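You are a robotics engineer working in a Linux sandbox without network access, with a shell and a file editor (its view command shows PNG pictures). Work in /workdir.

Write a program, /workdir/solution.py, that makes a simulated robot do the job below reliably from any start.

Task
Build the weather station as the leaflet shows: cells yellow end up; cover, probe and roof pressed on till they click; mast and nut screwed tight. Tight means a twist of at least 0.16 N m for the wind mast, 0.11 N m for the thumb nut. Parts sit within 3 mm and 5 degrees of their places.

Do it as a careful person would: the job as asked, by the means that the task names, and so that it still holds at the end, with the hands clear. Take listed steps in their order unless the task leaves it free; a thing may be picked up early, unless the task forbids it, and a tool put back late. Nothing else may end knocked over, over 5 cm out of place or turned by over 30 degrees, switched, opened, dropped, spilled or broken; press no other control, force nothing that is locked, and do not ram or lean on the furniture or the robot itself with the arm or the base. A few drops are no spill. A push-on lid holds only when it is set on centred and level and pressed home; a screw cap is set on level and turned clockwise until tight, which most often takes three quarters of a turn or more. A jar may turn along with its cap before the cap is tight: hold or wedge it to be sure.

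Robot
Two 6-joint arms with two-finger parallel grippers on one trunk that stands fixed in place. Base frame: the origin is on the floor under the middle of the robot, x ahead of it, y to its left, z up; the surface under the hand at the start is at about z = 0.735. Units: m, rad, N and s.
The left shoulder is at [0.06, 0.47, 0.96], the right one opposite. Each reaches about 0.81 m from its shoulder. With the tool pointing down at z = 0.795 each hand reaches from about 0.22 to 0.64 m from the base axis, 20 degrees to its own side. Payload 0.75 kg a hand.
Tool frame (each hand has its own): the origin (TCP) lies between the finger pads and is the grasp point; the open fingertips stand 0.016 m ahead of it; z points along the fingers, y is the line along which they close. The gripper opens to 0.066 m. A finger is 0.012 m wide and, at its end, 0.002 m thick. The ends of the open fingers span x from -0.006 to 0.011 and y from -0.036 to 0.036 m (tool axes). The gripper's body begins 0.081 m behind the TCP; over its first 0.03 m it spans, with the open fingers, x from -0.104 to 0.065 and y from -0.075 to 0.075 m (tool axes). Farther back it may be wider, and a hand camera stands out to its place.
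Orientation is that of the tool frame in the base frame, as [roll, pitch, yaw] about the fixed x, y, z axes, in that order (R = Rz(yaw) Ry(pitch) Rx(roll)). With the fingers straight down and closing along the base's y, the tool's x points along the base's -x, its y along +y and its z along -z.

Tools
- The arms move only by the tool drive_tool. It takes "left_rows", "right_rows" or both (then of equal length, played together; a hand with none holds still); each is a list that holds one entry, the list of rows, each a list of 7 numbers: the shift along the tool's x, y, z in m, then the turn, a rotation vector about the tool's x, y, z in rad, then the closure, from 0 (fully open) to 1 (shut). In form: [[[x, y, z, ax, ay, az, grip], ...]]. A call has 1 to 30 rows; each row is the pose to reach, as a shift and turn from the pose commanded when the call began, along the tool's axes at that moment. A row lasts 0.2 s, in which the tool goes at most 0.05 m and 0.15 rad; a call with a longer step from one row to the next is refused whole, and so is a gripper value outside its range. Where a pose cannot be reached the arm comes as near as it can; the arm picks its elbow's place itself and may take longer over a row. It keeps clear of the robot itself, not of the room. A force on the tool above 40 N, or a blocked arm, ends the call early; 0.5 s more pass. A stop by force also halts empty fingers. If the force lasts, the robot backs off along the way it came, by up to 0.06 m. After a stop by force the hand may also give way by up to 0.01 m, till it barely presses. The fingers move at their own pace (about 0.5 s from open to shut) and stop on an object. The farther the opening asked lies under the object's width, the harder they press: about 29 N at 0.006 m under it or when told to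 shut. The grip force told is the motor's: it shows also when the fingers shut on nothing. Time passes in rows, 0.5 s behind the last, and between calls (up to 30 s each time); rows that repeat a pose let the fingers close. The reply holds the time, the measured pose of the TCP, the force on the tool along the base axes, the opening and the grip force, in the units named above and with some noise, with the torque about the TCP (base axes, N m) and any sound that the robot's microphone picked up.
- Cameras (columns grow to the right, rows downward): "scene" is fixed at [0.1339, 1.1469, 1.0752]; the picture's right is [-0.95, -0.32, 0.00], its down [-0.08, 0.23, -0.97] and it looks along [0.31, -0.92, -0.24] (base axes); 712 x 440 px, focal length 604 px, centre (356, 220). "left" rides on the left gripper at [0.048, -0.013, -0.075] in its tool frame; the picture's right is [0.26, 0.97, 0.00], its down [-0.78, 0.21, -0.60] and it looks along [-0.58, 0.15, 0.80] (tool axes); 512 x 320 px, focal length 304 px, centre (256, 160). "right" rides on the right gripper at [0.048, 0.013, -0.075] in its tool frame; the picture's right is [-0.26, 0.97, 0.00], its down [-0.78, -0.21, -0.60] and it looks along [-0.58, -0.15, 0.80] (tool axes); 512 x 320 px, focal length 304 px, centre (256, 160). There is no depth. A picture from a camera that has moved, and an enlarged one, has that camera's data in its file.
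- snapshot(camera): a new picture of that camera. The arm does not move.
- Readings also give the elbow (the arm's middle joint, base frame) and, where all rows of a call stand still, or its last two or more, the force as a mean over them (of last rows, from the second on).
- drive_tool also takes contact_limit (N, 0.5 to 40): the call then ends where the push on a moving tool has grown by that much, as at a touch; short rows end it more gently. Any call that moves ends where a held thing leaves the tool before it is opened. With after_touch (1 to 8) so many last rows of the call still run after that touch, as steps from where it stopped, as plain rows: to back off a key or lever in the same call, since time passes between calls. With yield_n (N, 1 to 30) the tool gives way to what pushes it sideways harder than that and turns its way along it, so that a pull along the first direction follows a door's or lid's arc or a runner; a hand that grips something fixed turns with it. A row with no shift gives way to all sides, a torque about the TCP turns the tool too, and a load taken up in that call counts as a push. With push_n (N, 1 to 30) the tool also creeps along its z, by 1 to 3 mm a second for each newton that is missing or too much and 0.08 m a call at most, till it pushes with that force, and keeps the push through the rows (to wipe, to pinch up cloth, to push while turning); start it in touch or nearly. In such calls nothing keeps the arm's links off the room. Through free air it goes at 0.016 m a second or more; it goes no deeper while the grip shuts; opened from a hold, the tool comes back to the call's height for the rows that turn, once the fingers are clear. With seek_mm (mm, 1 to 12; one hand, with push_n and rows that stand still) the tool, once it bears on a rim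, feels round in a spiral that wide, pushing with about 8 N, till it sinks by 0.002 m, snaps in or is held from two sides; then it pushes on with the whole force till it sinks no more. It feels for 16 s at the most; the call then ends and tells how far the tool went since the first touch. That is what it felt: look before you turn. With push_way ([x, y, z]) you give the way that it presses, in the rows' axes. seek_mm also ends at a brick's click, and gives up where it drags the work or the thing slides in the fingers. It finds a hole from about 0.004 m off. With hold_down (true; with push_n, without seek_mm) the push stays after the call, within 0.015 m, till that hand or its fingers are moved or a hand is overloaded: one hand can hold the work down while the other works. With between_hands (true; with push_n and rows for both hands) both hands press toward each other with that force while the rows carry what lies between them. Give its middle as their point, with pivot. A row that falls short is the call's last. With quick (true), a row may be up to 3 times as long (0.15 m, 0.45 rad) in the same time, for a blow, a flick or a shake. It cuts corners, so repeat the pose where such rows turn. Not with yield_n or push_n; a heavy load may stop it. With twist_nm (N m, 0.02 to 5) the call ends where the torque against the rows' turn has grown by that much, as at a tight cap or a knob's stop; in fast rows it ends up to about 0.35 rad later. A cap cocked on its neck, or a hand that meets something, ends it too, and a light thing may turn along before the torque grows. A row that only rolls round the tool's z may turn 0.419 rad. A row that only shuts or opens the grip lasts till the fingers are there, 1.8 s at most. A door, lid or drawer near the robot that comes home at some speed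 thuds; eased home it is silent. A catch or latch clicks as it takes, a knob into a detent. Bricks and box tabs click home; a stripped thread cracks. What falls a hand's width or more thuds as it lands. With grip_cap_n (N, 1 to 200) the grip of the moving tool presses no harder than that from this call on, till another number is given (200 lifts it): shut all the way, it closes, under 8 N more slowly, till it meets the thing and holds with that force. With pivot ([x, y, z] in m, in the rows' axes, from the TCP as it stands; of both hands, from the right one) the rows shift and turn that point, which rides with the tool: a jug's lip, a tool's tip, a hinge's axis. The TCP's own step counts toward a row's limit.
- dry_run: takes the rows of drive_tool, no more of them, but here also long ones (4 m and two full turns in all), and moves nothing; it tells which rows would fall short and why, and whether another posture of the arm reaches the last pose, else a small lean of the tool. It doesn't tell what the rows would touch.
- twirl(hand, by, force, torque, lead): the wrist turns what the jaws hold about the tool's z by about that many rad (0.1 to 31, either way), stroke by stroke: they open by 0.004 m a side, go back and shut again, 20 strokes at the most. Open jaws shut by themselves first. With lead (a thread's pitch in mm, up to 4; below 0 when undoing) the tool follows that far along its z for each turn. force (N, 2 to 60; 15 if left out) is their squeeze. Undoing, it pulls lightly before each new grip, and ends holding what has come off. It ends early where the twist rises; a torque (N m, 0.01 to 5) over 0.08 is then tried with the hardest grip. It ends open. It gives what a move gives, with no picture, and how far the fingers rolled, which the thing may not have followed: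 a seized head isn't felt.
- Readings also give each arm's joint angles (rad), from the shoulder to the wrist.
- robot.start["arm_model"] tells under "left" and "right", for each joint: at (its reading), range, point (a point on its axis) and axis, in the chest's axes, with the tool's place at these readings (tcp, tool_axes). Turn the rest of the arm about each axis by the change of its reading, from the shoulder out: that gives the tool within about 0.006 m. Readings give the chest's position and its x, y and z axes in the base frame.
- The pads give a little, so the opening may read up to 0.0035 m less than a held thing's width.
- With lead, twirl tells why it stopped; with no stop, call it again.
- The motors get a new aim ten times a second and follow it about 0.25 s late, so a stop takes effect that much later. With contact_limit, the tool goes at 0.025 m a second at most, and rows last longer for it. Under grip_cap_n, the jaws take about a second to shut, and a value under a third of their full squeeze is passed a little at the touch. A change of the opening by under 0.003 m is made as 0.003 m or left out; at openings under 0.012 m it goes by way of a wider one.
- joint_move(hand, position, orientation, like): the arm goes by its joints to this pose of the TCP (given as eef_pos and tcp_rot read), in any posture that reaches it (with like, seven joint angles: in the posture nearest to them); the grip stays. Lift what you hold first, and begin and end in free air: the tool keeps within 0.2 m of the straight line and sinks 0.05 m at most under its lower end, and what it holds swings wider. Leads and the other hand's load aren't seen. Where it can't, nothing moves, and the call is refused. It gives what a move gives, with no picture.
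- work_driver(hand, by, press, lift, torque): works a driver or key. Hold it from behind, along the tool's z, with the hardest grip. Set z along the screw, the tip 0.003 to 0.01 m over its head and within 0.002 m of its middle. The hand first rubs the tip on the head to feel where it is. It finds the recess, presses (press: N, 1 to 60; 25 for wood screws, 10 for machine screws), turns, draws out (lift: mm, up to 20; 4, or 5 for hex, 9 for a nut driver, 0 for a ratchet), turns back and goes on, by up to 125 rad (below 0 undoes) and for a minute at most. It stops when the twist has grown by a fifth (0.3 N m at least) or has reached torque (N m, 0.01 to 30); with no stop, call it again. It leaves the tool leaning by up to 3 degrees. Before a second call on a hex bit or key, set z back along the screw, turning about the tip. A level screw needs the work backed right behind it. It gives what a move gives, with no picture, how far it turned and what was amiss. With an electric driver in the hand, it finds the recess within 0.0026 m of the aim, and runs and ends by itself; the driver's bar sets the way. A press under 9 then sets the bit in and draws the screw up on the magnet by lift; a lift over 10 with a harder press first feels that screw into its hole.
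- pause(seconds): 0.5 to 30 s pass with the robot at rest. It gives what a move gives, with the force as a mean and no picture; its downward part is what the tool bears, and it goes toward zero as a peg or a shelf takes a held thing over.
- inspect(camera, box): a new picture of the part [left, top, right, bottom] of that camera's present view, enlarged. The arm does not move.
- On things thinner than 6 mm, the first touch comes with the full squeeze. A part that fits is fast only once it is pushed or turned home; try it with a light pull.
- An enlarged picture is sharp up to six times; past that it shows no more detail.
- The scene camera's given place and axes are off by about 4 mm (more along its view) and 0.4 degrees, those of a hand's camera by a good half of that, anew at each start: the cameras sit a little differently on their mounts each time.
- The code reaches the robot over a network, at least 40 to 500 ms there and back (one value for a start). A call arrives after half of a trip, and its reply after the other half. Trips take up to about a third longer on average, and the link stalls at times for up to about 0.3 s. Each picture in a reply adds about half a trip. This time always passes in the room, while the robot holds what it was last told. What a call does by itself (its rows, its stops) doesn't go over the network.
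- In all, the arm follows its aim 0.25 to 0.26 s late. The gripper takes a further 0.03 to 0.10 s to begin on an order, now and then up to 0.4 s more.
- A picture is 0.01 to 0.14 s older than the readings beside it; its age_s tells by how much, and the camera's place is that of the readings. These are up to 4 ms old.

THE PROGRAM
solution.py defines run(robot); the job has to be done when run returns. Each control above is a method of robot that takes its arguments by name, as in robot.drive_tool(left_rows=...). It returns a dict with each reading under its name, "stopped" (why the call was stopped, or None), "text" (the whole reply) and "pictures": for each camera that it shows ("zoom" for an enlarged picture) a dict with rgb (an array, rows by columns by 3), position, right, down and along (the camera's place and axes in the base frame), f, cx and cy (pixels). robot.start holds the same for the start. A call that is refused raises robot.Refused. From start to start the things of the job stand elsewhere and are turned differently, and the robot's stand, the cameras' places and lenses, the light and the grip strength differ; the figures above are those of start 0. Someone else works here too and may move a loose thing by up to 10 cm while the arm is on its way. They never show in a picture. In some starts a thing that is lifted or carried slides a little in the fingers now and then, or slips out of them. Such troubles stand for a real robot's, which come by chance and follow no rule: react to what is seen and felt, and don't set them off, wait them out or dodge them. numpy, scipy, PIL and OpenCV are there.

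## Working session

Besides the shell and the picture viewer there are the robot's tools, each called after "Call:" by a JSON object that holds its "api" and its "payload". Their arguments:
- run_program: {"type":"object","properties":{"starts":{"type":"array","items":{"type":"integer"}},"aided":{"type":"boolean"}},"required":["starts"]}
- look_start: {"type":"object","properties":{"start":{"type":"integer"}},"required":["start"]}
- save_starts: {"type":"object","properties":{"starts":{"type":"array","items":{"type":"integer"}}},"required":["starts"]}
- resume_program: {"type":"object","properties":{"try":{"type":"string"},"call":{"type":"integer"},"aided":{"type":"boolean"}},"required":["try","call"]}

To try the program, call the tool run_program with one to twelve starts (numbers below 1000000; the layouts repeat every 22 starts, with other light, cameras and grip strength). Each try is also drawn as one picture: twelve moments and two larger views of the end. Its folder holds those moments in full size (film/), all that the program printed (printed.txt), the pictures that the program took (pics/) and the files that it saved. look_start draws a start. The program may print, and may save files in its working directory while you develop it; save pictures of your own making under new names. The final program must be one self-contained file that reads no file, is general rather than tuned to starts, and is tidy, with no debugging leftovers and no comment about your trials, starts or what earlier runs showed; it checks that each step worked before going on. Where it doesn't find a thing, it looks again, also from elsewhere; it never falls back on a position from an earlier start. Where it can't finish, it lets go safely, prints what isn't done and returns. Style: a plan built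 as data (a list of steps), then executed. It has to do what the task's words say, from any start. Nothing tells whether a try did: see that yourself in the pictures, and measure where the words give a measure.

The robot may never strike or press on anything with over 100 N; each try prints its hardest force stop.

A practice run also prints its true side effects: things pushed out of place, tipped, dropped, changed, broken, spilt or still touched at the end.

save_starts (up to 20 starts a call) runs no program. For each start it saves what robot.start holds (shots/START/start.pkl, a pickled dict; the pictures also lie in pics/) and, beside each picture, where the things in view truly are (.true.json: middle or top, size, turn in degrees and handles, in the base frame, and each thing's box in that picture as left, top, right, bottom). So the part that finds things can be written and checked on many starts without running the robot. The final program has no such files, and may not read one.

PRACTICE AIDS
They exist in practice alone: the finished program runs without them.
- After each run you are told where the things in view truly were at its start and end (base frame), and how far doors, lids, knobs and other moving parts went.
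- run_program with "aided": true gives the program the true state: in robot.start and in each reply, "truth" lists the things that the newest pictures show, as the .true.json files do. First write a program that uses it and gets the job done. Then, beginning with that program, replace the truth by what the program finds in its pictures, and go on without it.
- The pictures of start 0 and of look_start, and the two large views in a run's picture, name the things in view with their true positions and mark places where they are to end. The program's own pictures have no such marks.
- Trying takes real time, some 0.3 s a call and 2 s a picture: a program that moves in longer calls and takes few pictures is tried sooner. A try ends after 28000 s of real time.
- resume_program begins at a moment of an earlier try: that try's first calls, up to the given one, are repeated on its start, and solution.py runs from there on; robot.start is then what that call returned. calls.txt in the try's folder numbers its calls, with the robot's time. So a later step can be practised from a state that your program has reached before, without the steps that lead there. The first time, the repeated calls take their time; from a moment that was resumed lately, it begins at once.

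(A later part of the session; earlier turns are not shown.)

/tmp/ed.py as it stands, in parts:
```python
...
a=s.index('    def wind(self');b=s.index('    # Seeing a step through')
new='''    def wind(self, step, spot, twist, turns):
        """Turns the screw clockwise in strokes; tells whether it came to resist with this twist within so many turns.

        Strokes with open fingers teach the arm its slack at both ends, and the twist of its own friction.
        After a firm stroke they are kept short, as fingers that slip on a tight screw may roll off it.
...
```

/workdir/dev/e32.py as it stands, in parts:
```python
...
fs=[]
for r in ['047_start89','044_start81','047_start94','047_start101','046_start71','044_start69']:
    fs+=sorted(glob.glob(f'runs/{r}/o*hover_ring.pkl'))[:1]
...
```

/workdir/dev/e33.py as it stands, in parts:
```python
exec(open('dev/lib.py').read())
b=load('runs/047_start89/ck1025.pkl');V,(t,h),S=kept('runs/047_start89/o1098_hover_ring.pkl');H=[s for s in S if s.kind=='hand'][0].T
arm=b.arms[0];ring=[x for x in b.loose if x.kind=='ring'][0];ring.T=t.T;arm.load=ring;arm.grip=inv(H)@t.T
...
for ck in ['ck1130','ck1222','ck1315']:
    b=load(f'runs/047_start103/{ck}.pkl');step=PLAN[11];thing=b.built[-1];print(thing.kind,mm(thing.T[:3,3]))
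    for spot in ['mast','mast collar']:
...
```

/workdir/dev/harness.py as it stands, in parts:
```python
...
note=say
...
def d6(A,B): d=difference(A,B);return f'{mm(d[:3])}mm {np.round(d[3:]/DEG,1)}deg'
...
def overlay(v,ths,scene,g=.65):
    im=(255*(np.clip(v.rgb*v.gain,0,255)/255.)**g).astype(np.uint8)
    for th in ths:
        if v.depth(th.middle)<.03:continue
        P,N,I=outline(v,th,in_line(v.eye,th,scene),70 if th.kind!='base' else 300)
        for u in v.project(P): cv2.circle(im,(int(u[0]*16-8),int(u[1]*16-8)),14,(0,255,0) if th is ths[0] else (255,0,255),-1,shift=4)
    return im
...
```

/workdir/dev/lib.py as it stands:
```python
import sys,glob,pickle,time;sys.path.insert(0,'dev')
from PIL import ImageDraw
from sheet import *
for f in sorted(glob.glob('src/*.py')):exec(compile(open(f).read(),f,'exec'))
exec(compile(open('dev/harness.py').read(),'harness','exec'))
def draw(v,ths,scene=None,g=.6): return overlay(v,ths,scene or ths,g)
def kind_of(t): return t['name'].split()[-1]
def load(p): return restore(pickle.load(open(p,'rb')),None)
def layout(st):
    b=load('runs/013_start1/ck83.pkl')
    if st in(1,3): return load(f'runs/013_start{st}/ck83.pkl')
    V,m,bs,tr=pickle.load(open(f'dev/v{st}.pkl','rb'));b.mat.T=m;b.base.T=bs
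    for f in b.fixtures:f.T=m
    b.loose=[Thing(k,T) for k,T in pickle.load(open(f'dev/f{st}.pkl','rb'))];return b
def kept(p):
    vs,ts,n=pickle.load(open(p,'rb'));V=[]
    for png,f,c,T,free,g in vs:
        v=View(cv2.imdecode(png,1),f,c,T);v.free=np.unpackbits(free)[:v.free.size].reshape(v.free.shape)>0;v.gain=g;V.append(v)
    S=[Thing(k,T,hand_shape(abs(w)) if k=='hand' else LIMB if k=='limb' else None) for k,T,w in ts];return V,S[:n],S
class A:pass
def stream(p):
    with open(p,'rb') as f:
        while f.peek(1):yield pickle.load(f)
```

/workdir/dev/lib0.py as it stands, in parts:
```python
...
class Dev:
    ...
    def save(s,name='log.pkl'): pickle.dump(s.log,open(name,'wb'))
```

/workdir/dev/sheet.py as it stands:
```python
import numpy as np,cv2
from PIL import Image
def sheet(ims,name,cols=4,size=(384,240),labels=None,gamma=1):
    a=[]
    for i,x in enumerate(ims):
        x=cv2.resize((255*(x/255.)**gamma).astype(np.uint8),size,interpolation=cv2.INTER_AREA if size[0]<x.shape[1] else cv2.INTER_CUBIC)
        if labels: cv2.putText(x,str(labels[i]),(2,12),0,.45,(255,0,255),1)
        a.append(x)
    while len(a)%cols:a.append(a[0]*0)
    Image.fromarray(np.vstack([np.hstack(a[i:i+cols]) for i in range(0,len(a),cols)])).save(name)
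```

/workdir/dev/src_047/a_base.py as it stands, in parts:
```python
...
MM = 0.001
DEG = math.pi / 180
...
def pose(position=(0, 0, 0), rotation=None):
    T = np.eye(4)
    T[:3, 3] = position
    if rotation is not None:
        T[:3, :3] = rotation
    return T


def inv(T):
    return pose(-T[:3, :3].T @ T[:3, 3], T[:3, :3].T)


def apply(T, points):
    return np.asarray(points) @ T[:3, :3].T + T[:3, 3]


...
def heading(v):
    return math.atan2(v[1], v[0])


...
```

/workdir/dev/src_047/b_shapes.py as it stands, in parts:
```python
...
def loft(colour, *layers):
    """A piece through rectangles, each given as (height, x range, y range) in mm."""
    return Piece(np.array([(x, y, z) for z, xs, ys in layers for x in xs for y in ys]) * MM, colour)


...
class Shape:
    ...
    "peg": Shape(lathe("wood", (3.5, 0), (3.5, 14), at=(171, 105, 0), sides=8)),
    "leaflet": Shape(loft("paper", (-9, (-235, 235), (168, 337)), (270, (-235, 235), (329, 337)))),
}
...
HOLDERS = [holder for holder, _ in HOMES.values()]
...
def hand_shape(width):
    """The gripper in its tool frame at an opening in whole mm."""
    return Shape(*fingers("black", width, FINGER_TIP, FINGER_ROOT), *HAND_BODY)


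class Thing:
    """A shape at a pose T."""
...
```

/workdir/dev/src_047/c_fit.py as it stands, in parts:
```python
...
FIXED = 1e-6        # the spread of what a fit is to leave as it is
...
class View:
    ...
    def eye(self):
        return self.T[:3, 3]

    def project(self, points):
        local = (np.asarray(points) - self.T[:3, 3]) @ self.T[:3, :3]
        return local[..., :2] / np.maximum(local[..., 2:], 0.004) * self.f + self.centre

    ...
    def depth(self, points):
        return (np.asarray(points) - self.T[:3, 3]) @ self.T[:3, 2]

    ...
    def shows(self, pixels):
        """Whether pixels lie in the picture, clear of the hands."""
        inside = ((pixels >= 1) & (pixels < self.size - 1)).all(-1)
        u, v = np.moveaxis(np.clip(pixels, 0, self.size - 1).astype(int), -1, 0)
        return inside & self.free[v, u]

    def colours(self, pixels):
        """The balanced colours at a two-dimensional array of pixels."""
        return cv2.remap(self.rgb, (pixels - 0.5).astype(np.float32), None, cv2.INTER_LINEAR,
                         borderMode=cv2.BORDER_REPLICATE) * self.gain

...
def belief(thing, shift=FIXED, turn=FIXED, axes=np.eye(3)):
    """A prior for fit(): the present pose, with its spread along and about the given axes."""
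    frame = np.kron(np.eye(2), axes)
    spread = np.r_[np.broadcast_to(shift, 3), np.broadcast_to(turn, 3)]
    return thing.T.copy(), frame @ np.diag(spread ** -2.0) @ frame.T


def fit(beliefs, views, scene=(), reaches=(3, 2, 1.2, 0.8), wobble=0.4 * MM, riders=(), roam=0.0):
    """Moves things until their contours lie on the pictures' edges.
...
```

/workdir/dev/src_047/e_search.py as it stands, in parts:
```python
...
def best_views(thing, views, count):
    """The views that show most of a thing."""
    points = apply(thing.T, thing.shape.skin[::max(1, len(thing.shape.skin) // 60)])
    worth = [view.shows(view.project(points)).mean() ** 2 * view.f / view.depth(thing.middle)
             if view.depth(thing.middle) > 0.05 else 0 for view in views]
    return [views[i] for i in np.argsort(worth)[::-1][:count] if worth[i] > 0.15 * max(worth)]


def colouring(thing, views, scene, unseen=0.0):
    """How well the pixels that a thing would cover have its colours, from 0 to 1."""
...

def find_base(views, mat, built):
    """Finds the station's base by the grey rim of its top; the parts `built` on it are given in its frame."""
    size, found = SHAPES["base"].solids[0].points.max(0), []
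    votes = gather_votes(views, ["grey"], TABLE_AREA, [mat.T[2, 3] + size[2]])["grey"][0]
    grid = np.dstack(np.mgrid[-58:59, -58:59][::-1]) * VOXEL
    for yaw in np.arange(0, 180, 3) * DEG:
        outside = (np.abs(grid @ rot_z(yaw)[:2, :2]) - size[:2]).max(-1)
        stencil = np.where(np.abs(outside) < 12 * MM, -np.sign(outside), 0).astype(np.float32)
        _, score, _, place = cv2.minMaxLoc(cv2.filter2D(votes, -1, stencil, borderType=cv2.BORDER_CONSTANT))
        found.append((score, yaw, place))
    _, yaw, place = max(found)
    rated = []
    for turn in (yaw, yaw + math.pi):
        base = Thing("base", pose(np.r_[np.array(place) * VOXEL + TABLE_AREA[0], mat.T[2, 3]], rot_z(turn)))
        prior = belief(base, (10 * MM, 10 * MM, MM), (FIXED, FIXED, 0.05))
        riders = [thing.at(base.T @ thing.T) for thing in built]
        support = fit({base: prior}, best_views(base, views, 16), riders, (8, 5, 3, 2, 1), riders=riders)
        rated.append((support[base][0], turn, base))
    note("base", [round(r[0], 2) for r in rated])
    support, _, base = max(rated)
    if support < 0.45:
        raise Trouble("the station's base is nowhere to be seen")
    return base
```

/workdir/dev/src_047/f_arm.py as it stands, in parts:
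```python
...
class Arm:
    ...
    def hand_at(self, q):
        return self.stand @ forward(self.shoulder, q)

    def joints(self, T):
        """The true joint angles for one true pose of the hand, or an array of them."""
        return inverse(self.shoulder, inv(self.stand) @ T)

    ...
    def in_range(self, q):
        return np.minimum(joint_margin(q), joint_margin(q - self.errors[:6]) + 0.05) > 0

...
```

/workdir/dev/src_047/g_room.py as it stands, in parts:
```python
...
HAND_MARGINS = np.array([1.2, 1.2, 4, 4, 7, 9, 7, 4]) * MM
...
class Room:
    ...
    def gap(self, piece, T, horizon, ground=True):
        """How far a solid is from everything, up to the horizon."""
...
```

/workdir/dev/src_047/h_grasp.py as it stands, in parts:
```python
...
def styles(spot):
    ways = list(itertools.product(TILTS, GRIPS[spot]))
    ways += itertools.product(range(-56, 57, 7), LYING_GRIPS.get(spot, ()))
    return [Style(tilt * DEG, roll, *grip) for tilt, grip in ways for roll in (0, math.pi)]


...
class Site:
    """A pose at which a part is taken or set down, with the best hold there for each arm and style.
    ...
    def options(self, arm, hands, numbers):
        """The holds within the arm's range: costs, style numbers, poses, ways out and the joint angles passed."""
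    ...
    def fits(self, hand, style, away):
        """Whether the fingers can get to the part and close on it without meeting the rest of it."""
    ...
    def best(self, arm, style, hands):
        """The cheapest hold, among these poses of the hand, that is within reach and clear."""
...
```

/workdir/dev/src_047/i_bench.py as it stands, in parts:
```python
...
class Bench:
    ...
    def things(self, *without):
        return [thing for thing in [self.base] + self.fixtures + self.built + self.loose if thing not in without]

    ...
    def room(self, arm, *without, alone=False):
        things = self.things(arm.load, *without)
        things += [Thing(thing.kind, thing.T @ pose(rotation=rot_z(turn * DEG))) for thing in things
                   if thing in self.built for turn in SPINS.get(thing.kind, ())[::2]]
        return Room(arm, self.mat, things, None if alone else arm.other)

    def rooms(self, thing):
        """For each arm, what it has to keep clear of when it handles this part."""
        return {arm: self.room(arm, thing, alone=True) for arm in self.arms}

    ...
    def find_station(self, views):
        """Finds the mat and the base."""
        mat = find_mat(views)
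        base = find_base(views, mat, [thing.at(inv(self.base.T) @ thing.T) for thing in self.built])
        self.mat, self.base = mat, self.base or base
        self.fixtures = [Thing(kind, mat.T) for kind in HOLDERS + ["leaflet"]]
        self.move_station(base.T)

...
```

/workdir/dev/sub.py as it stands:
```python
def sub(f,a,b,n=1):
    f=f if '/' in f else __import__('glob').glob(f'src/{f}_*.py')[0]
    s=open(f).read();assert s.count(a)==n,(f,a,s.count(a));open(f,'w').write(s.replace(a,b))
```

```bash
cd /workdir && export OMP_NUM_THREADS=1 OPENBLAS_NUM_THREADS=1; ls runs/047_start96/survey* runs/047_start96/ck*; cat dev/e19.py; grep -vE "swoop|  low|trials" runs/047_start96/log.txt | grep -E "TROUBLE|stock|step|examine louvre|shut in|aside" | cut -c1-200 | head -40
```

```text
runs/047_start96/ck1071.pkl
runs/047_start96/ck1259.pkl
runs/047_start96/ck1448.pkl
runs/047_start96/ck1635.pkl
runs/047_start96/ck1823.pkl
runs/047_start96/ck194.pkl
runs/047_start96/ck2010.pkl
runs/047_start96/ck2197.pkl
runs/047_start96/ck2385.pkl
runs/047_start96/ck2573.pkl
runs/047_start96/ck2761.pkl
runs/047_start96/ck2948.pkl
runs/047_start96/ck319.pkl
runs/047_start96/ck366.pkl
runs/047_start96/ck412.pkl
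runs/047_start96/ck485.pkl
runs/047_start96/ck562.pkl
runs/047_start96/ck615.pkl
runs/047_start96/ck794.pkl
runs/047_start96/ck841.pkl
runs/047_start96/ck87.pkl
runs/047_start96/ck887.pkl
runs/047_start96/survey1071.pkl
runs/047_start96/survey1175.pkl
runs/047_start96/survey1259.pkl
runs/047_start96/survey1364.pkl
runs/047_start96/survey1448.pkl
runs/047_start96/survey1551.pkl
runs/047_start96/survey1635.pkl
runs/047_start96/survey1739.pkl
runs/047_start96/survey1823.pkl
runs/047_start96/survey1926.pkl
runs/047_start96/survey194.pkl
runs/047_start96/survey2010.pkl
runs/047_start96/survey2113.pkl
runs/047_start96/survey2197.pkl
runs/047_start96/survey2301.pkl
runs/047_start96/survey2385.pkl
runs/047_start96/survey2489.pkl
runs/047_start96/survey2573.pkl
runs/047_start96/survey2677.pkl
runs/047_start96/survey2761.pkl
runs/047_start96/survey2864.pkl
runs/047_start96/survey2948.pkl
runs/047_start96/survey319.pkl
runs/047_start96/survey709.pkl
runs/047_start96/survey794.pkl
runs/047_start96/survey987.pkl
exec(open('dev/lib.py').read())
run,n=sys.argv[1:3];kinds=sys.argv[3:]
b=load(f'runs/{run}/ck{n}.pkl');V,_,_=kept(f'runs/{run}/survey{n}.pkl')
_rate=rate
def rate(t,views,mat,scene):
    T0=t.T;m0=t.middle;c0=colouring(t,best_views(t,views,7),scene);r=_rate(t,views,mat,scene)
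    print(t.kind,mm(m0),f'lean {lean(T0)/DEG:.0f} yaw {heading(T0[:3,0])/DEG:.0f} col {c0:.2f} ->',mm(t.middle),f'lean {lean(t.T)/DEG:.0f} col {colouring(t,best_views(t,views,7),scene):.2f} r {r:.2f}');return r
F=search(collections.Counter(kinds),V,b.mat,b.things(*[t for t in b.loose if t.kind in kinds]))
t=F[0];ims=[]
for v in best_views(t,V,7):
    im=overlay(v,[t],b.things());u=v.project(t.middle).astype(int);u=np.clip(u,70,v.size-70)
    ims.append(cv2.resize(im[u[1]-70:u[1]+70,u[0]-70:u[0]+70],(250,250),interpolation=cv2.INTER_CUBIC))
Image.fromarray(np.hstack(ims)).save('pics/a.png')
#### step 0 cell
stock 16 {} [('cell', np.float64(0.46)), ('rotor', np.float64(0.42))]
== checkpoint 87 stock real=253 cpu=28 sim=154
shut in vane inf 4.56 [] temp socket
stock 16 {} [('cell', np.float64(0.45)), ('cell', np.float64(0.44)), ('rotor', np.float64(0.41))]
== checkpoint 194 stock real=468 cpu=50 sim=402
shut in vane inf 3.13 [] None
aside vane left Style(tilt=0.767944870877505, roll=0, span=22, low=14, azimuth=None, along=None, endwise=False) 3.13 [0.31 0.06 0.74]
stock 16 {} [('cell', np.float64(0.48)), ('cell', np.float64(0.47)), ('rotor', np.float64(0.44))]
== checkpoint 319 stock real=727 cpu=71 sim=690
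#### step 1 cell
#### step 2 cover
#### step 3 probe
#### step 4 louvre
examine louvre [0.89 0.89 0.89 0.89 0.89 0.89] [ 0.  -1.2  0.2]mm [-1.7  0.8  3.2]deg [395.7 373.  751.4] 0.63
#### step 5 louvre
examine louvre [0.86 0.86 0.86 0.87 0.87 0.87] [ 0.5 -1.7 -0.3]mm [0.6 1.  0.7]deg [697.8 376.  750.5] 18.22
TROUBLE louvre the louvre is not where it was
stock 10 {'louvre': 1} [('rotor', np.float64(0.45))]
== checkpoint 794 stock real=1885 cpu=136 sim=1889
examine louvre [0.88 0.88 0.88 0.88 0.88 0.89] [-0.5 -0.8 -0.7]mm [ 1.3  2.  -0.8]deg [501.8 471.3 751.4] 0.21
#### step 6 louvre
examine louvre [0.9 0.9 0.9 0.9 0.9 0.9] [-0.6 -1.  -0.3]mm [-1.6  1.5  3. ]deg [686.5 505.  747.3] 10.52
#### step 7 louvre
TROUBLE louvre the louvre does not show in its place
stock 8 {'louvre': 1} [('rotor', np.float64(0.43))]
== checkpoint 1071 stock real=2506 cpu=182 sim=2534
TROUBLE louvre the louvre does not show in its place
stock 8 {'louvre': 1} [('rotor', np.float64(0.43))]
== checkpoint 1259 stock real=2790 cpu=212 sim=2930
TROUBLE louvre the louvre does not show in its place
stock 8 {'louvre': 1} [('rotor', np.float64(0.41))]
== checkpoint 1448 stock real=3085 cpu=241 sim=3329
TROUBLE louvre the louvre does not show in its place
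stock 8 {'louvre': 1} [('rotor', np.float64(0.44))]
== checkpoint 1635 stock real=3394 cpu=272 sim=3713
TROUBLE louvre the louvre does not show in its place
stock 8 {'louvre': 1} [('rotor', np.float64(0.41))]
== checkpoint 1823 stock real=3684 cpu=302 sim=4108
TROUBLE louvre the louvre does not show in its place
```

```bash
cd /workdir && export OMP_NUM_THREADS=1 OPENBLAS_NUM_THREADS=1; cat > dev/e36.py <<'E'
exec(open('dev/lib.py').read())
b=load('runs/047_start96/ck1071.pkl');V,_,_=kept('runs/047_start96/survey1071.pkl')
t=Thing('louvre',pose((.764,.304,.735)));L=b.fixtures[-1]
vs=best_views(t,V,4)+best_views(L,V,2)
ims=[cv2.resize(overlay(v,[t,L],b.things()),(600,375),interpolation=cv2.INTER_CUBIC) for v in vs]
ims+=[ims[0]*0]*(6-len(ims))
Image.fromarray(np.vstack([np.hstack(ims[:3]),np.hstack(ims[3:])])).save('pics/a.png')
E
python3 dev/e36.py
```

```text
(no output)
```

View /workdir/pics/a.png

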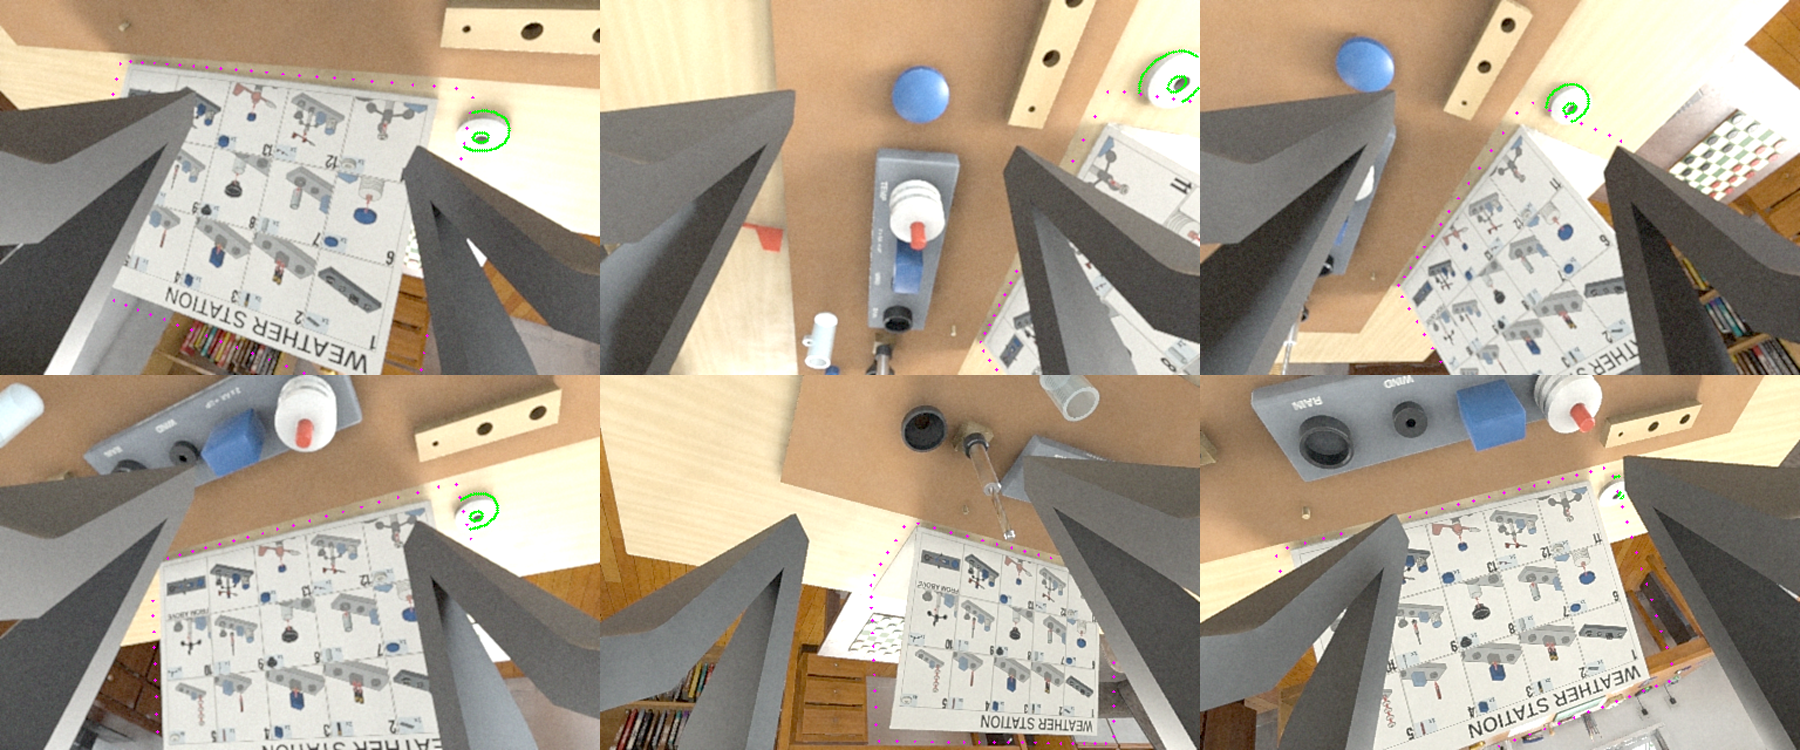

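View /workdir/start0/pics/000_scene.png

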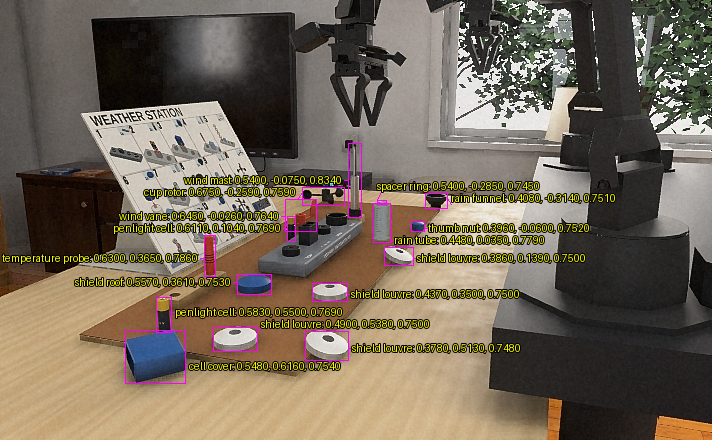

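```bash
cd /workdir && export OMP_NUM_THREADS=1 OPENBLAS_NUM_THREADS=1; grep -il leaflet shots/*/pics/*.true.json | head -3; ls runs/04[4-7]*/survey*.pkl | awk -F/ '{print $2}' | uniq -c | tr '\n' ' '; cat > dev/e37.py <<'E'
exec(open('dev/lib.py').read())
import re
ims=[]
for d in ['047_start88','047_start89','047_start90','047_start91','047_start94','047_start95','047_start96','047_start98','047_start101','047_start102','047_start103','047_start104']:
    f=[f for f in sorted(glob.glob(f'runs/{d}/survey*.pkl')) if glob.glob(f.replace('survey','ck'))][0]
    b=load(f.replace('survey','ck'));V,_,_=kept(f)
    # ortho picture in the leaning plane
    u,w=np.meshgrid(np.arange(-280,280,1.),np.arange(340,-30,-1.))
    P=apply(b.mat.T,np.dstack([u,float(sys.argv[1])+w*math.sin(float(sys.argv[2])*DEG),-9+w*math.cos(float(sys.argv[2])*DEG)])*MM)
    st=[]
    for v in V:
        px=v.project(P);ok=v.shows(px)&(v.depth(P)>.05);c=v.colours(px);c[~ok]=np.nan;st.append(c)
    im=np.nan_to_num(np.nanmedian(st,0)).clip(0,255).astype(np.uint8).copy()
    for x in(-235,-200,200,235):im[::4,x+280]=(255,0,255)
    im[340,::4]=im[40,::4]=(255,0,255)
    ims.append(cv2.resize(im,(450,297),interpolation=cv2.INTER_AREA))
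Image.fromarray(np.vstack([np.hstack(ims[i:i+4]) for i in(0,4,8)])).save('pics/a.png')
E
python3 dev/e37.py 178 28 2>/dev/null
```

```text
      1 044_start66       1 044_start67       6 044_start75       1 044_start78       1 044_start81       1 044_start82       1 044_start83       1 045_start0       1 045_start1       1 045_start2       1 045_start66       2 045_start67       2 045_start75       1 046_start100       4 046_start70       1 046_start71       4 046_start74       1 046_start77       1 046_start79      11 046_start80       3 046_start97       4 047_start101       1 047_start102       5 047_start103      11 047_start104       2 047_start88       1 047_start89       1 047_start90       1 047_start91       2 047_start94       2 047_start95      26 047_start96      14 047_start98 
```

View /workdir/pics/a.png

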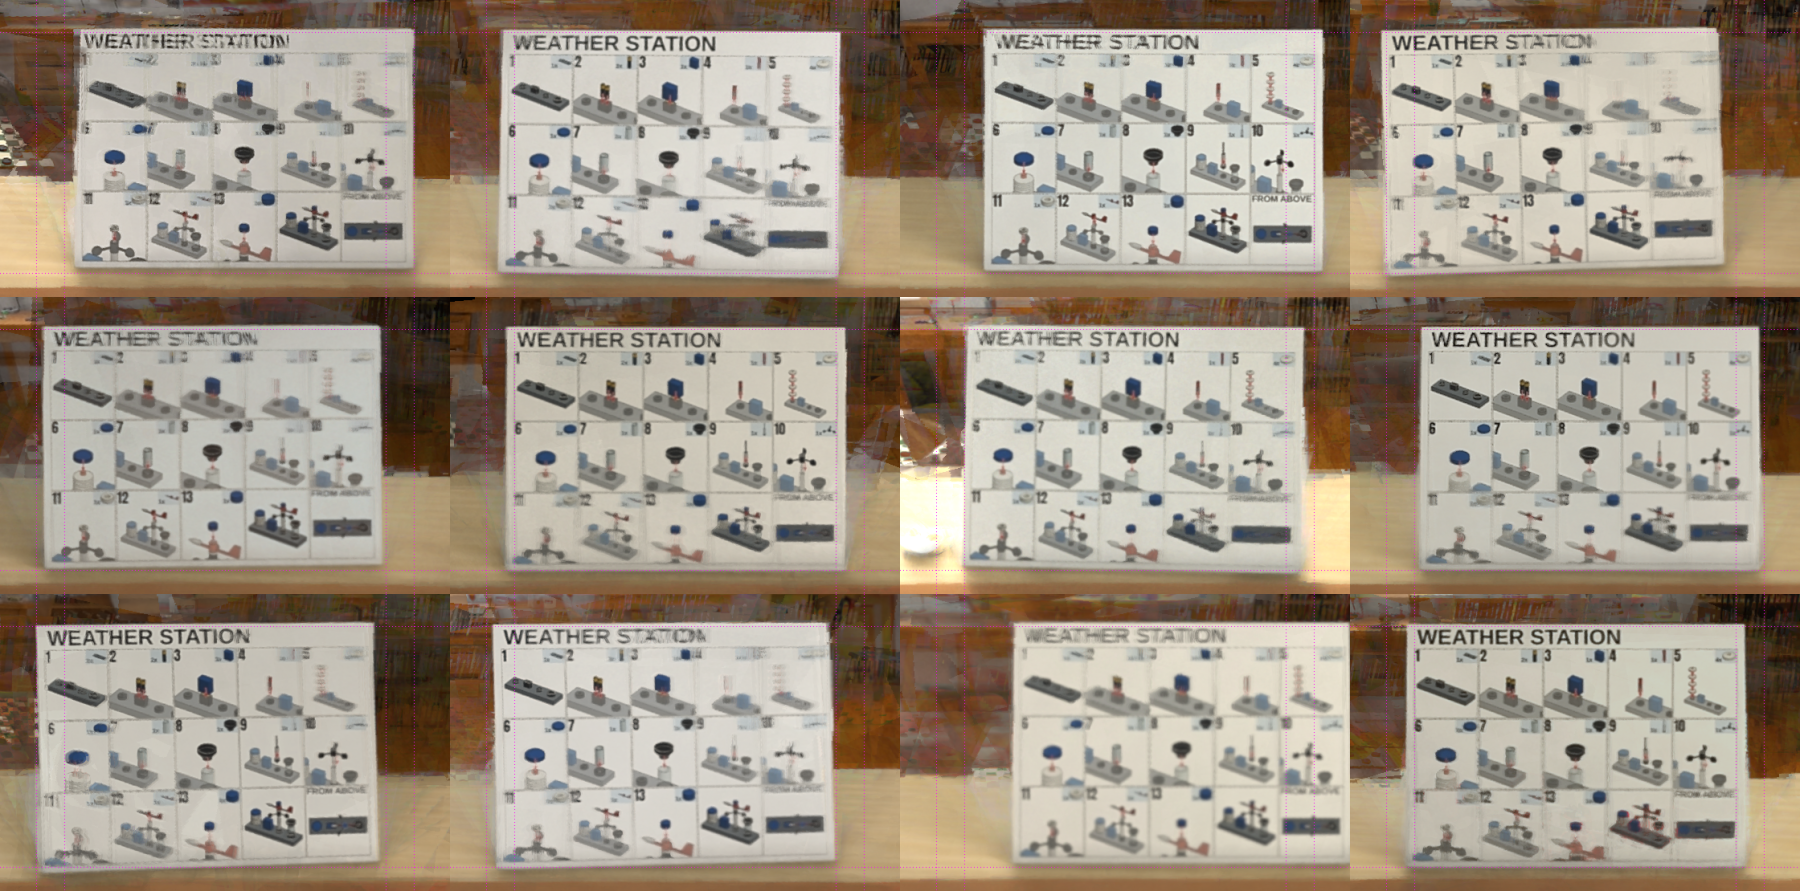

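```bash
cd /workdir && export OMP_NUM_THREADS=1 OPENBLAS_NUM_THREADS=1; cat dev/sub.py; grep -n "leaflet\|paper" src/*.py; python3 - <<'E'
exec(open('dev/sub.py').read())
sub('b','''    "leaflet": Shape(loft("paper", (-9, (-235, 235), (168, 337)), (270, (-235, 235), (329, 337)))),''',
'''    "leaflet": Shape(loft("white", (-9, (-210, 210), (174, 184)), (252, (-210, 210), (320, 327)))),''')
sub('e','''def find_base(views, mat, built):''','''def find_leaflet(views, mat):
    """Finds the leaflet, which leans somewhere behind the mat."""
    guesses = [Thing("leaflet", mat.T @ pose((shift * MM, 0, 0))) for shift in range(-150, 151, 15)]
    leaflet = max(guesses, key=lambda guess: colouring(guess, best_views(guess, views, 12), []))
    prior = belief(leaflet, (20 * MM, 4 * MM, FIXED), (FIXED, FIXED, 0.03), mat.T[:3, :3])
    support = fit({leaflet: prior}, best_views(leaflet, views, 12), (), (30, 20, 12, 8, 5))
    note("leaflet", support[leaflet], d6(np.eye(4), inv(mat.T) @ leaflet.T))
    return leaflet


def find_base(views, mat, built):''')
sub('i','''[Thing(kind, mat.T) for kind in HOLDERS + ["leaflet"]]''','''[Thing(kind, mat.T) for kind in HOLDERS] + [find_leaflet(views, mat)]''')
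E
cat > dev/e38.py <<'E'
exec(open('dev/lib.py').read())
ims=[];note=lambda *a:print(*a)
ds=sorted({f.split('/')[1] for f in glob.glob('runs/04[4-7]*/survey*.pkl')},key=lambda d:int(d.split('start')[1])%22)
for d in ds:
    f=[f for f in sorted(glob.glob(f'runs/{d}/survey*.pkl')) if glob.glob(f.replace('survey','ck'))]
    if not f:continue
    f=f[0]
    b=load(f.replace('survey','ck'));V,_,_=kept(f);print(d,int(d.split('start')[1])%22,end=' ');t0=time.time();L=find_leaflet(V,b.mat)
    u,w=np.meshgrid(np.arange(-280,280,2.),np.arange(340,-30,-2.))
    P=apply(L.T,np.dstack([u,177+w*146/299,-9+w*261/299])*MM)
    st=[]
    for v in V:
        px=v.project(P);ok=v.shows(px)&(v.depth(P)>.05);c=v.colours(px);c[~ok]=np.nan;st.append(c)
    im=np.nan_to_num(np.nanmedian(st,0)).clip(0,255).astype(np.uint8).copy()
    for x in(-210,210):im[::3,(x+280)//2]=(255,0,255)
    im[170,::3]=im[20,::3]=(255,0,255)
    ims.append(im)
ims+=[ims[0]*0]*(-len(ims)%6)
Image.fromarray(np.vstack([np.hstack(ims[i:i+6]) for i in range(0,len(ims),6)])).save('pics/a.png')
E
python3 dev/e38.py 2>&1 | grep -v -i "warn\|nanmedian"
```

```text
def sub(f,a,b,n=1):
    f=f if '/' in f else __import__('glob').glob(f'src/{f}_*.py')[0]
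    s=open(f).read();assert s.count(a)==n,(f,a,s.count(a));open(f,'w').write(s.replace(a,b))
src/a_base.py:1:"""Builds the weather station of the leaflet with two arms.
src/b_shapes.py:135:    "leaflet": Shape(loft("paper", (-9, (-235, 235), (168, 337)), (270, (-235, 235), (329, 337)))),
src/e_search.py:234:        volume[:, ndimage.maximum_filter(taken, 11 if thing.kind == "leaflet" else 3) > 0] = 0
src/i_bench.py:123:        self.fixtures = [Thing(kind, mat.T) for kind in HOLDERS + ["leaflet"]]
src/i_bench.py:202:        others = [t for t in self.things(thing) + list(planned) if t.kind != "leaflet"]
047_start88 0 leaflet (0.5518453427065027, 314) [24.8 12.   0. ]mm [-0.  -0.  -0.3]deg
044_start66 0 leaflet (0.5017301038062284, 290) [24.  12.1  0. ]mm [ 0.  -0.  -0.2]deg
047_start89 1 leaflet (0.48034188034188036, 281) [-13.5  -0.1   0. ]mm [ 0.  -0.  -1.5]deg
045_start67 1 leaflet (0.4491525423728814, 265) [-13.1  -0.3   0. ]mm [ 0.  -0.  -1.5]deg
044_start67 1 leaflet (0.5303030303030303, 280) [-11.8  -0.2   0. ]mm [ 0.  -0.  -1.4]deg
047_start90 2 leaflet (0.4869281045751634, 298) [34.   6.9  0. ]mm [ 0.  -0.  -0.3]deg
047_start91 3 leaflet (0.5148342059336823, 295) [-15.8   9.1   0. ]mm [ 0.  -0.   2.2]deg
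046_start70 4 leaflet (0.47282608695652173, 261) [-72.2   6.6   0. ]mm [ 0.   0.  -0.8]deg
046_start71 5 leaflet (0.505338078291815, 284) [0.9 4.  0. ]mm [-0.  -0.  -0.1]deg
047_start94 6 leaflet (0.47704918032786886, 291) [-11.6   9.5   0. ]mm [0.  0.  0.9]deg
047_start95 7 leaflet (0.5345132743362832, 302) [-0.2  2.8  0. ]mm [ 0.  0. -0.]deg
047_start96 8 leaflet (0.43449419568822556, 262) [0.1 4.7 0. ]mm [ 0.   0.  -1.6]deg
046_start74 8 leaflet (0.420265780730897, 253) [3.4 5.9 0. ]mm [ 0.  -0.  -1.7]deg
044_start75 9 leaflet (0.5233644859813084, 280) [-12.   10.8   0. ]mm [0.  0.  0.1]deg
046_start97 9 leaflet (0.4408014571948998, 242) [-11.3  12.1   0. ]mm [ 0.  0. -0.]deg
045_start75 9 leaflet (0.5257234726688103, 327) [-10.   11.3   0. ]mm [ 0.  -0.   0.1]deg
047_start98 10 leaflet (0.48817567567567566, 289) [17.1  3.7  0. ]mm [ 0.   0.  -0.1]deg
046_start77 11 leaflet (0.5304777594728172, 322) [-19.4  10.6   0. ]mm [ 0.  -0.  -1.7]deg
044_start78 12 leaflet (0.466996699669967, 283) [-12.1   2.8   0. ]mm [0.  0.  0.9]deg
046_start100 12 leaflet (0.5411558669001751, 309) [-14.    2.7   0. ]mm [0. 0. 1.]deg
047_start101 13 leaflet (0.5180102915951973, 302) [-9.9  3.9  0. ]mm [ 0.  -0.   2.3]deg
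046_start80 14 leaflet (0.43389830508474575, 256) [-5.5  8.8  0. ]mm [0.  0.  1.8]deg
047_start102 14 leaflet (0.5199335548172758, 313) [-4.3  7.4  0. ]mm [ 0.  -0.   1.7]deg
044_start81 15 leaflet (0.4368770764119601, 263) [71.2 10.2  0. ]mm [-0. -0. -0.]deg
047_start103 15 leaflet (0.4205748865355522, 278) [68.5 10.4  0. ]mm [-0.  0.  0.]deg
047_start104 16 leaflet (0.38925081433224756, 239) [0.9 3.9 0. ]mm [ 0.  -0.  -0.1]deg
044_start82 16 leaflet (0.5306479859894921, 303) [0.2 4.  0. ]mm [ 0. -0. -0.]deg
044_start83 17 leaflet (0.3701923076923077, 231) [-3.5  2.2  0. ]mm [ 0.   0.  -2.1]deg
```

View /workdir/pics/a.png

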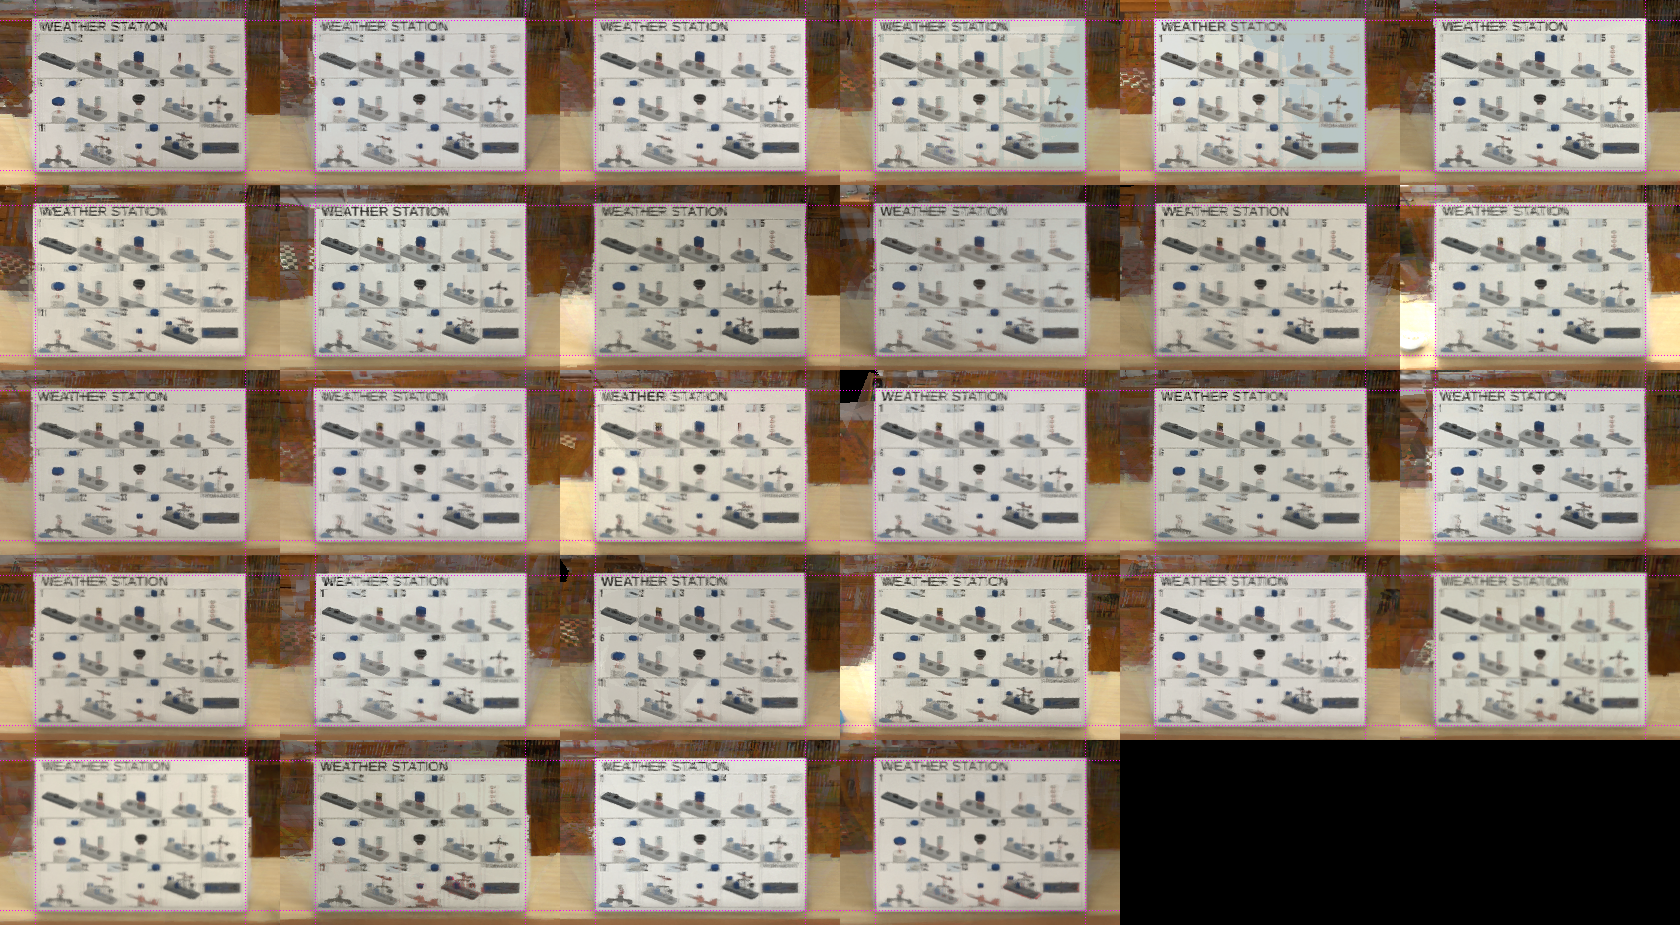

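```bash
cd /workdir && export OMP_NUM_THREADS=1 OPENBLAS_NUM_THREADS=1; grep -n "close_views\|views_of\|go_to_see\|viewpoints" src/*.py dev/sim.py dev/harness.py; python3 - <<'E'
exec(open('dev/sub.py').read())
sub('b','(174, 184)), (252, (-210, 210), (320, 327))','(179, 189)), (252, (-210, 210), (325, 332))')
E
sed -i 's/^F=search/b.fixtures[-1]=find_leaflet(V,b.mat)\nF=search/' dev/e19.py; echo "b.loose=[x for x in b.loose if x.kind not in kinds]+F;print('pick',b.pick_cost(t),b.best_clearing(t))" >> dev/e19.py; for n in 1071 1259 1448; do python3 dev/e19.py 047_start96 $n louvre 2>&1 | tail -5; done
```

```text
src/i_bench.py:144:    def viewpoints(self, arm, ball, points, elevation, side):
src/i_bench.py:178:    def go_to_see(self, arm, ball, points, elevation, side=None):
src/i_bench.py:183:        free = (q for q in self.viewpoints(arm, ball, points, elevation, side)
src/i_bench.py:190:    def views_of(self, arm, ball, points, elevation, side=None):
src/i_bench.py:194:            side = self.go_to_see(arm, ball, points, elevation, side)
src/k_build.py:76:    def close_views(self, ball, points, elevation, side=None):
src/k_build.py:82:        return self.views_of(arm, ball, points, elevation, side), self.scene(arm)
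src/k_build.py:87:        views, scene = self.close_views((thing.middle, thing.shape.radius + 12 * MM), sample(thing), 38 * DEG, side)
src/k_build.py:124:        views = self.views_of(watcher, ((entry + top) / 2 - UP * 8 * MM, radius), points, elevation) + [arm.look()]
src/k_build.py:148:        views, scene = self.close_views(ball, sample(thing), elevation)
src/k_build.py:420:        views, scene = self.close_views((foot + 25 * MM * UP, 65 * MM), sample(thing), 24 * DEG)
louvre [773.  306.  742.2] lean 0 yaw 0 col 0.88 -> [767.1 305.3 743.2] lean 1 col 0.88 r 0.72
louvre [770.  306.  742.2] lean 180 yaw 0 col 0.86 -> [767.9 305.8 740.6] lean 172 col 0.92 r 0.56
louvre [755.  291.  742.2] lean 180 yaw 0 col 0.53 -> [767.1 305.4 738.2] lean 179 col 0.88 r 0.51
louvre [599.  180.  751.2] lean 0 yaw 0 col 0.02 -> [599.  180.  751.2] lean 0 col 0.02 r 0.00
pick inf Clearing(cost=np.float64(inf), blockers=[], socket=None, base=<__main__.Thing object at 0x7fe856eb2990>)
louvre [767.  306.  742.1] lean 180 yaw 0 col 0.87 -> [767.6 305.6 740.7] lean 172 col 0.91 r 0.53
louvre [ 461.  -165.   751.1] lean 180 yaw 0 col 0.04 -> [ 461.  -165.   751.1] lean 180 col 0.04 r 0.00
louvre [ 467.  -159.   751.1] lean 0 yaw 0 col 0.02 -> [ 467.  -159.   751.1] lean 0 col 0.02 r 0.00
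louvre [599.  174.  751.1] lean 0 yaw 0 col 0.03 -> [599.  174.  751.1] lean 0 col 0.03 r 0.00
pick inf Clearing(cost=np.float64(inf), blockers=[], socket=None, base=<__main__.Thing object at 0x7fb8bd5b2990>)
louvre [773.  306.  742.1] lean 0 yaw 0 col 0.88 -> [768.9 305.7 745.2] lean 8 col 0.92 r 0.71
louvre [770.  306.  742.1] lean 180 yaw 0 col 0.86 -> [768.  305.6 740.7] lean 172 col 0.92 r 0.59
louvre [755.  291.  742.1] lean 180 yaw 0 col 0.53 -> [767.2 305.5 738.3] lean 179 col 0.87 r 0.49
louvre [599.  174.  751.1] lean 0 yaw 0 col 0.02 -> [599.  174.  751.1] lean 0 col 0.02 r 0.00
pick inf Clearing(cost=np.float64(inf), blockers=[], socket=None, base=<__main__.Thing object at 0x7f98f93b6990>)
```

```bash
cd /workdir && export OMP_NUM_THREADS=1 OPENBLAS_NUM_THREADS=1; sed -n '/^# ---.*arm/,$p' src/a_base.py | head -80; cat > dev/e39.py <<'E'
exec(open('dev/lib.py').read())
def why(b,t):
    s=Site(t,b.rooms(t))
    for arm in b.arms:
        costs,numbers,hands,away,paths=s.options(arm,s.hands,s.numbers);room=s.rooms[arm];print(arm.name,'in range',arm.in_range(arm.joints(s.hands)).sum(),'options',len(costs))
        for n in np.unique(numbers):
            st=s.styles[n];best=[]
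            for c,H,aw,P in zip(*[x[numbers==n] for x in (costs,hands,away,paths)]):
                g=[(room.gap(p,arm.hand_at(q),.05,k>1)-m,k,j) for j,q in enumerate(P) for k,(p,m) in enumerate(zip(hand_shape(round(st.opening/MM)).solids,HAND_MARGINS))]
                best.append((round(min(g)[0]*1e3,1),*min(g)[1:],round(c,1),round(heading(H[:3,2])/DEG),s.fits(H,st,aw)))
            print('  ',round(st.tilt/DEG),bool(st.roll),st.along,len(best),*max(best))
if __name__=='__main__':
    b=load('runs/047_start96/ck1071.pkl');V,_,_=kept('runs/047_start96/survey1071.pkl');b.fixtures[-1]=find_leaflet(V,b.mat)
    why(b,Thing('louvre',pose((.766,.305,.7355))))
E
python3 dev/e39.py
```

```text
leaflet (0.4361525704809287, 263) [-0.1 -0.3  0. ]mm [ 0.   0.  -1.6]deg
left in range 11 options 17
   48 True None 1 -29.9 6 0 4.6 -8 True
   51 False None 3 -7.8 7 0 4.4 -22 True
   51 True None 2 -30.4 6 0 5.8 -8 True
   54 False None 1 -12.1 7 0 5.4 -22 True
   54 True None 3 -37.8 6 0 4.9 0 True
   57 False None 3 -13.0 7 0 4.8 0 True
   57 True None 3 -45.1 6 0 5.2 0 True
   61 True None 1 -54.8 6 0 5.9 -22 True
right in range 0 options 0
```

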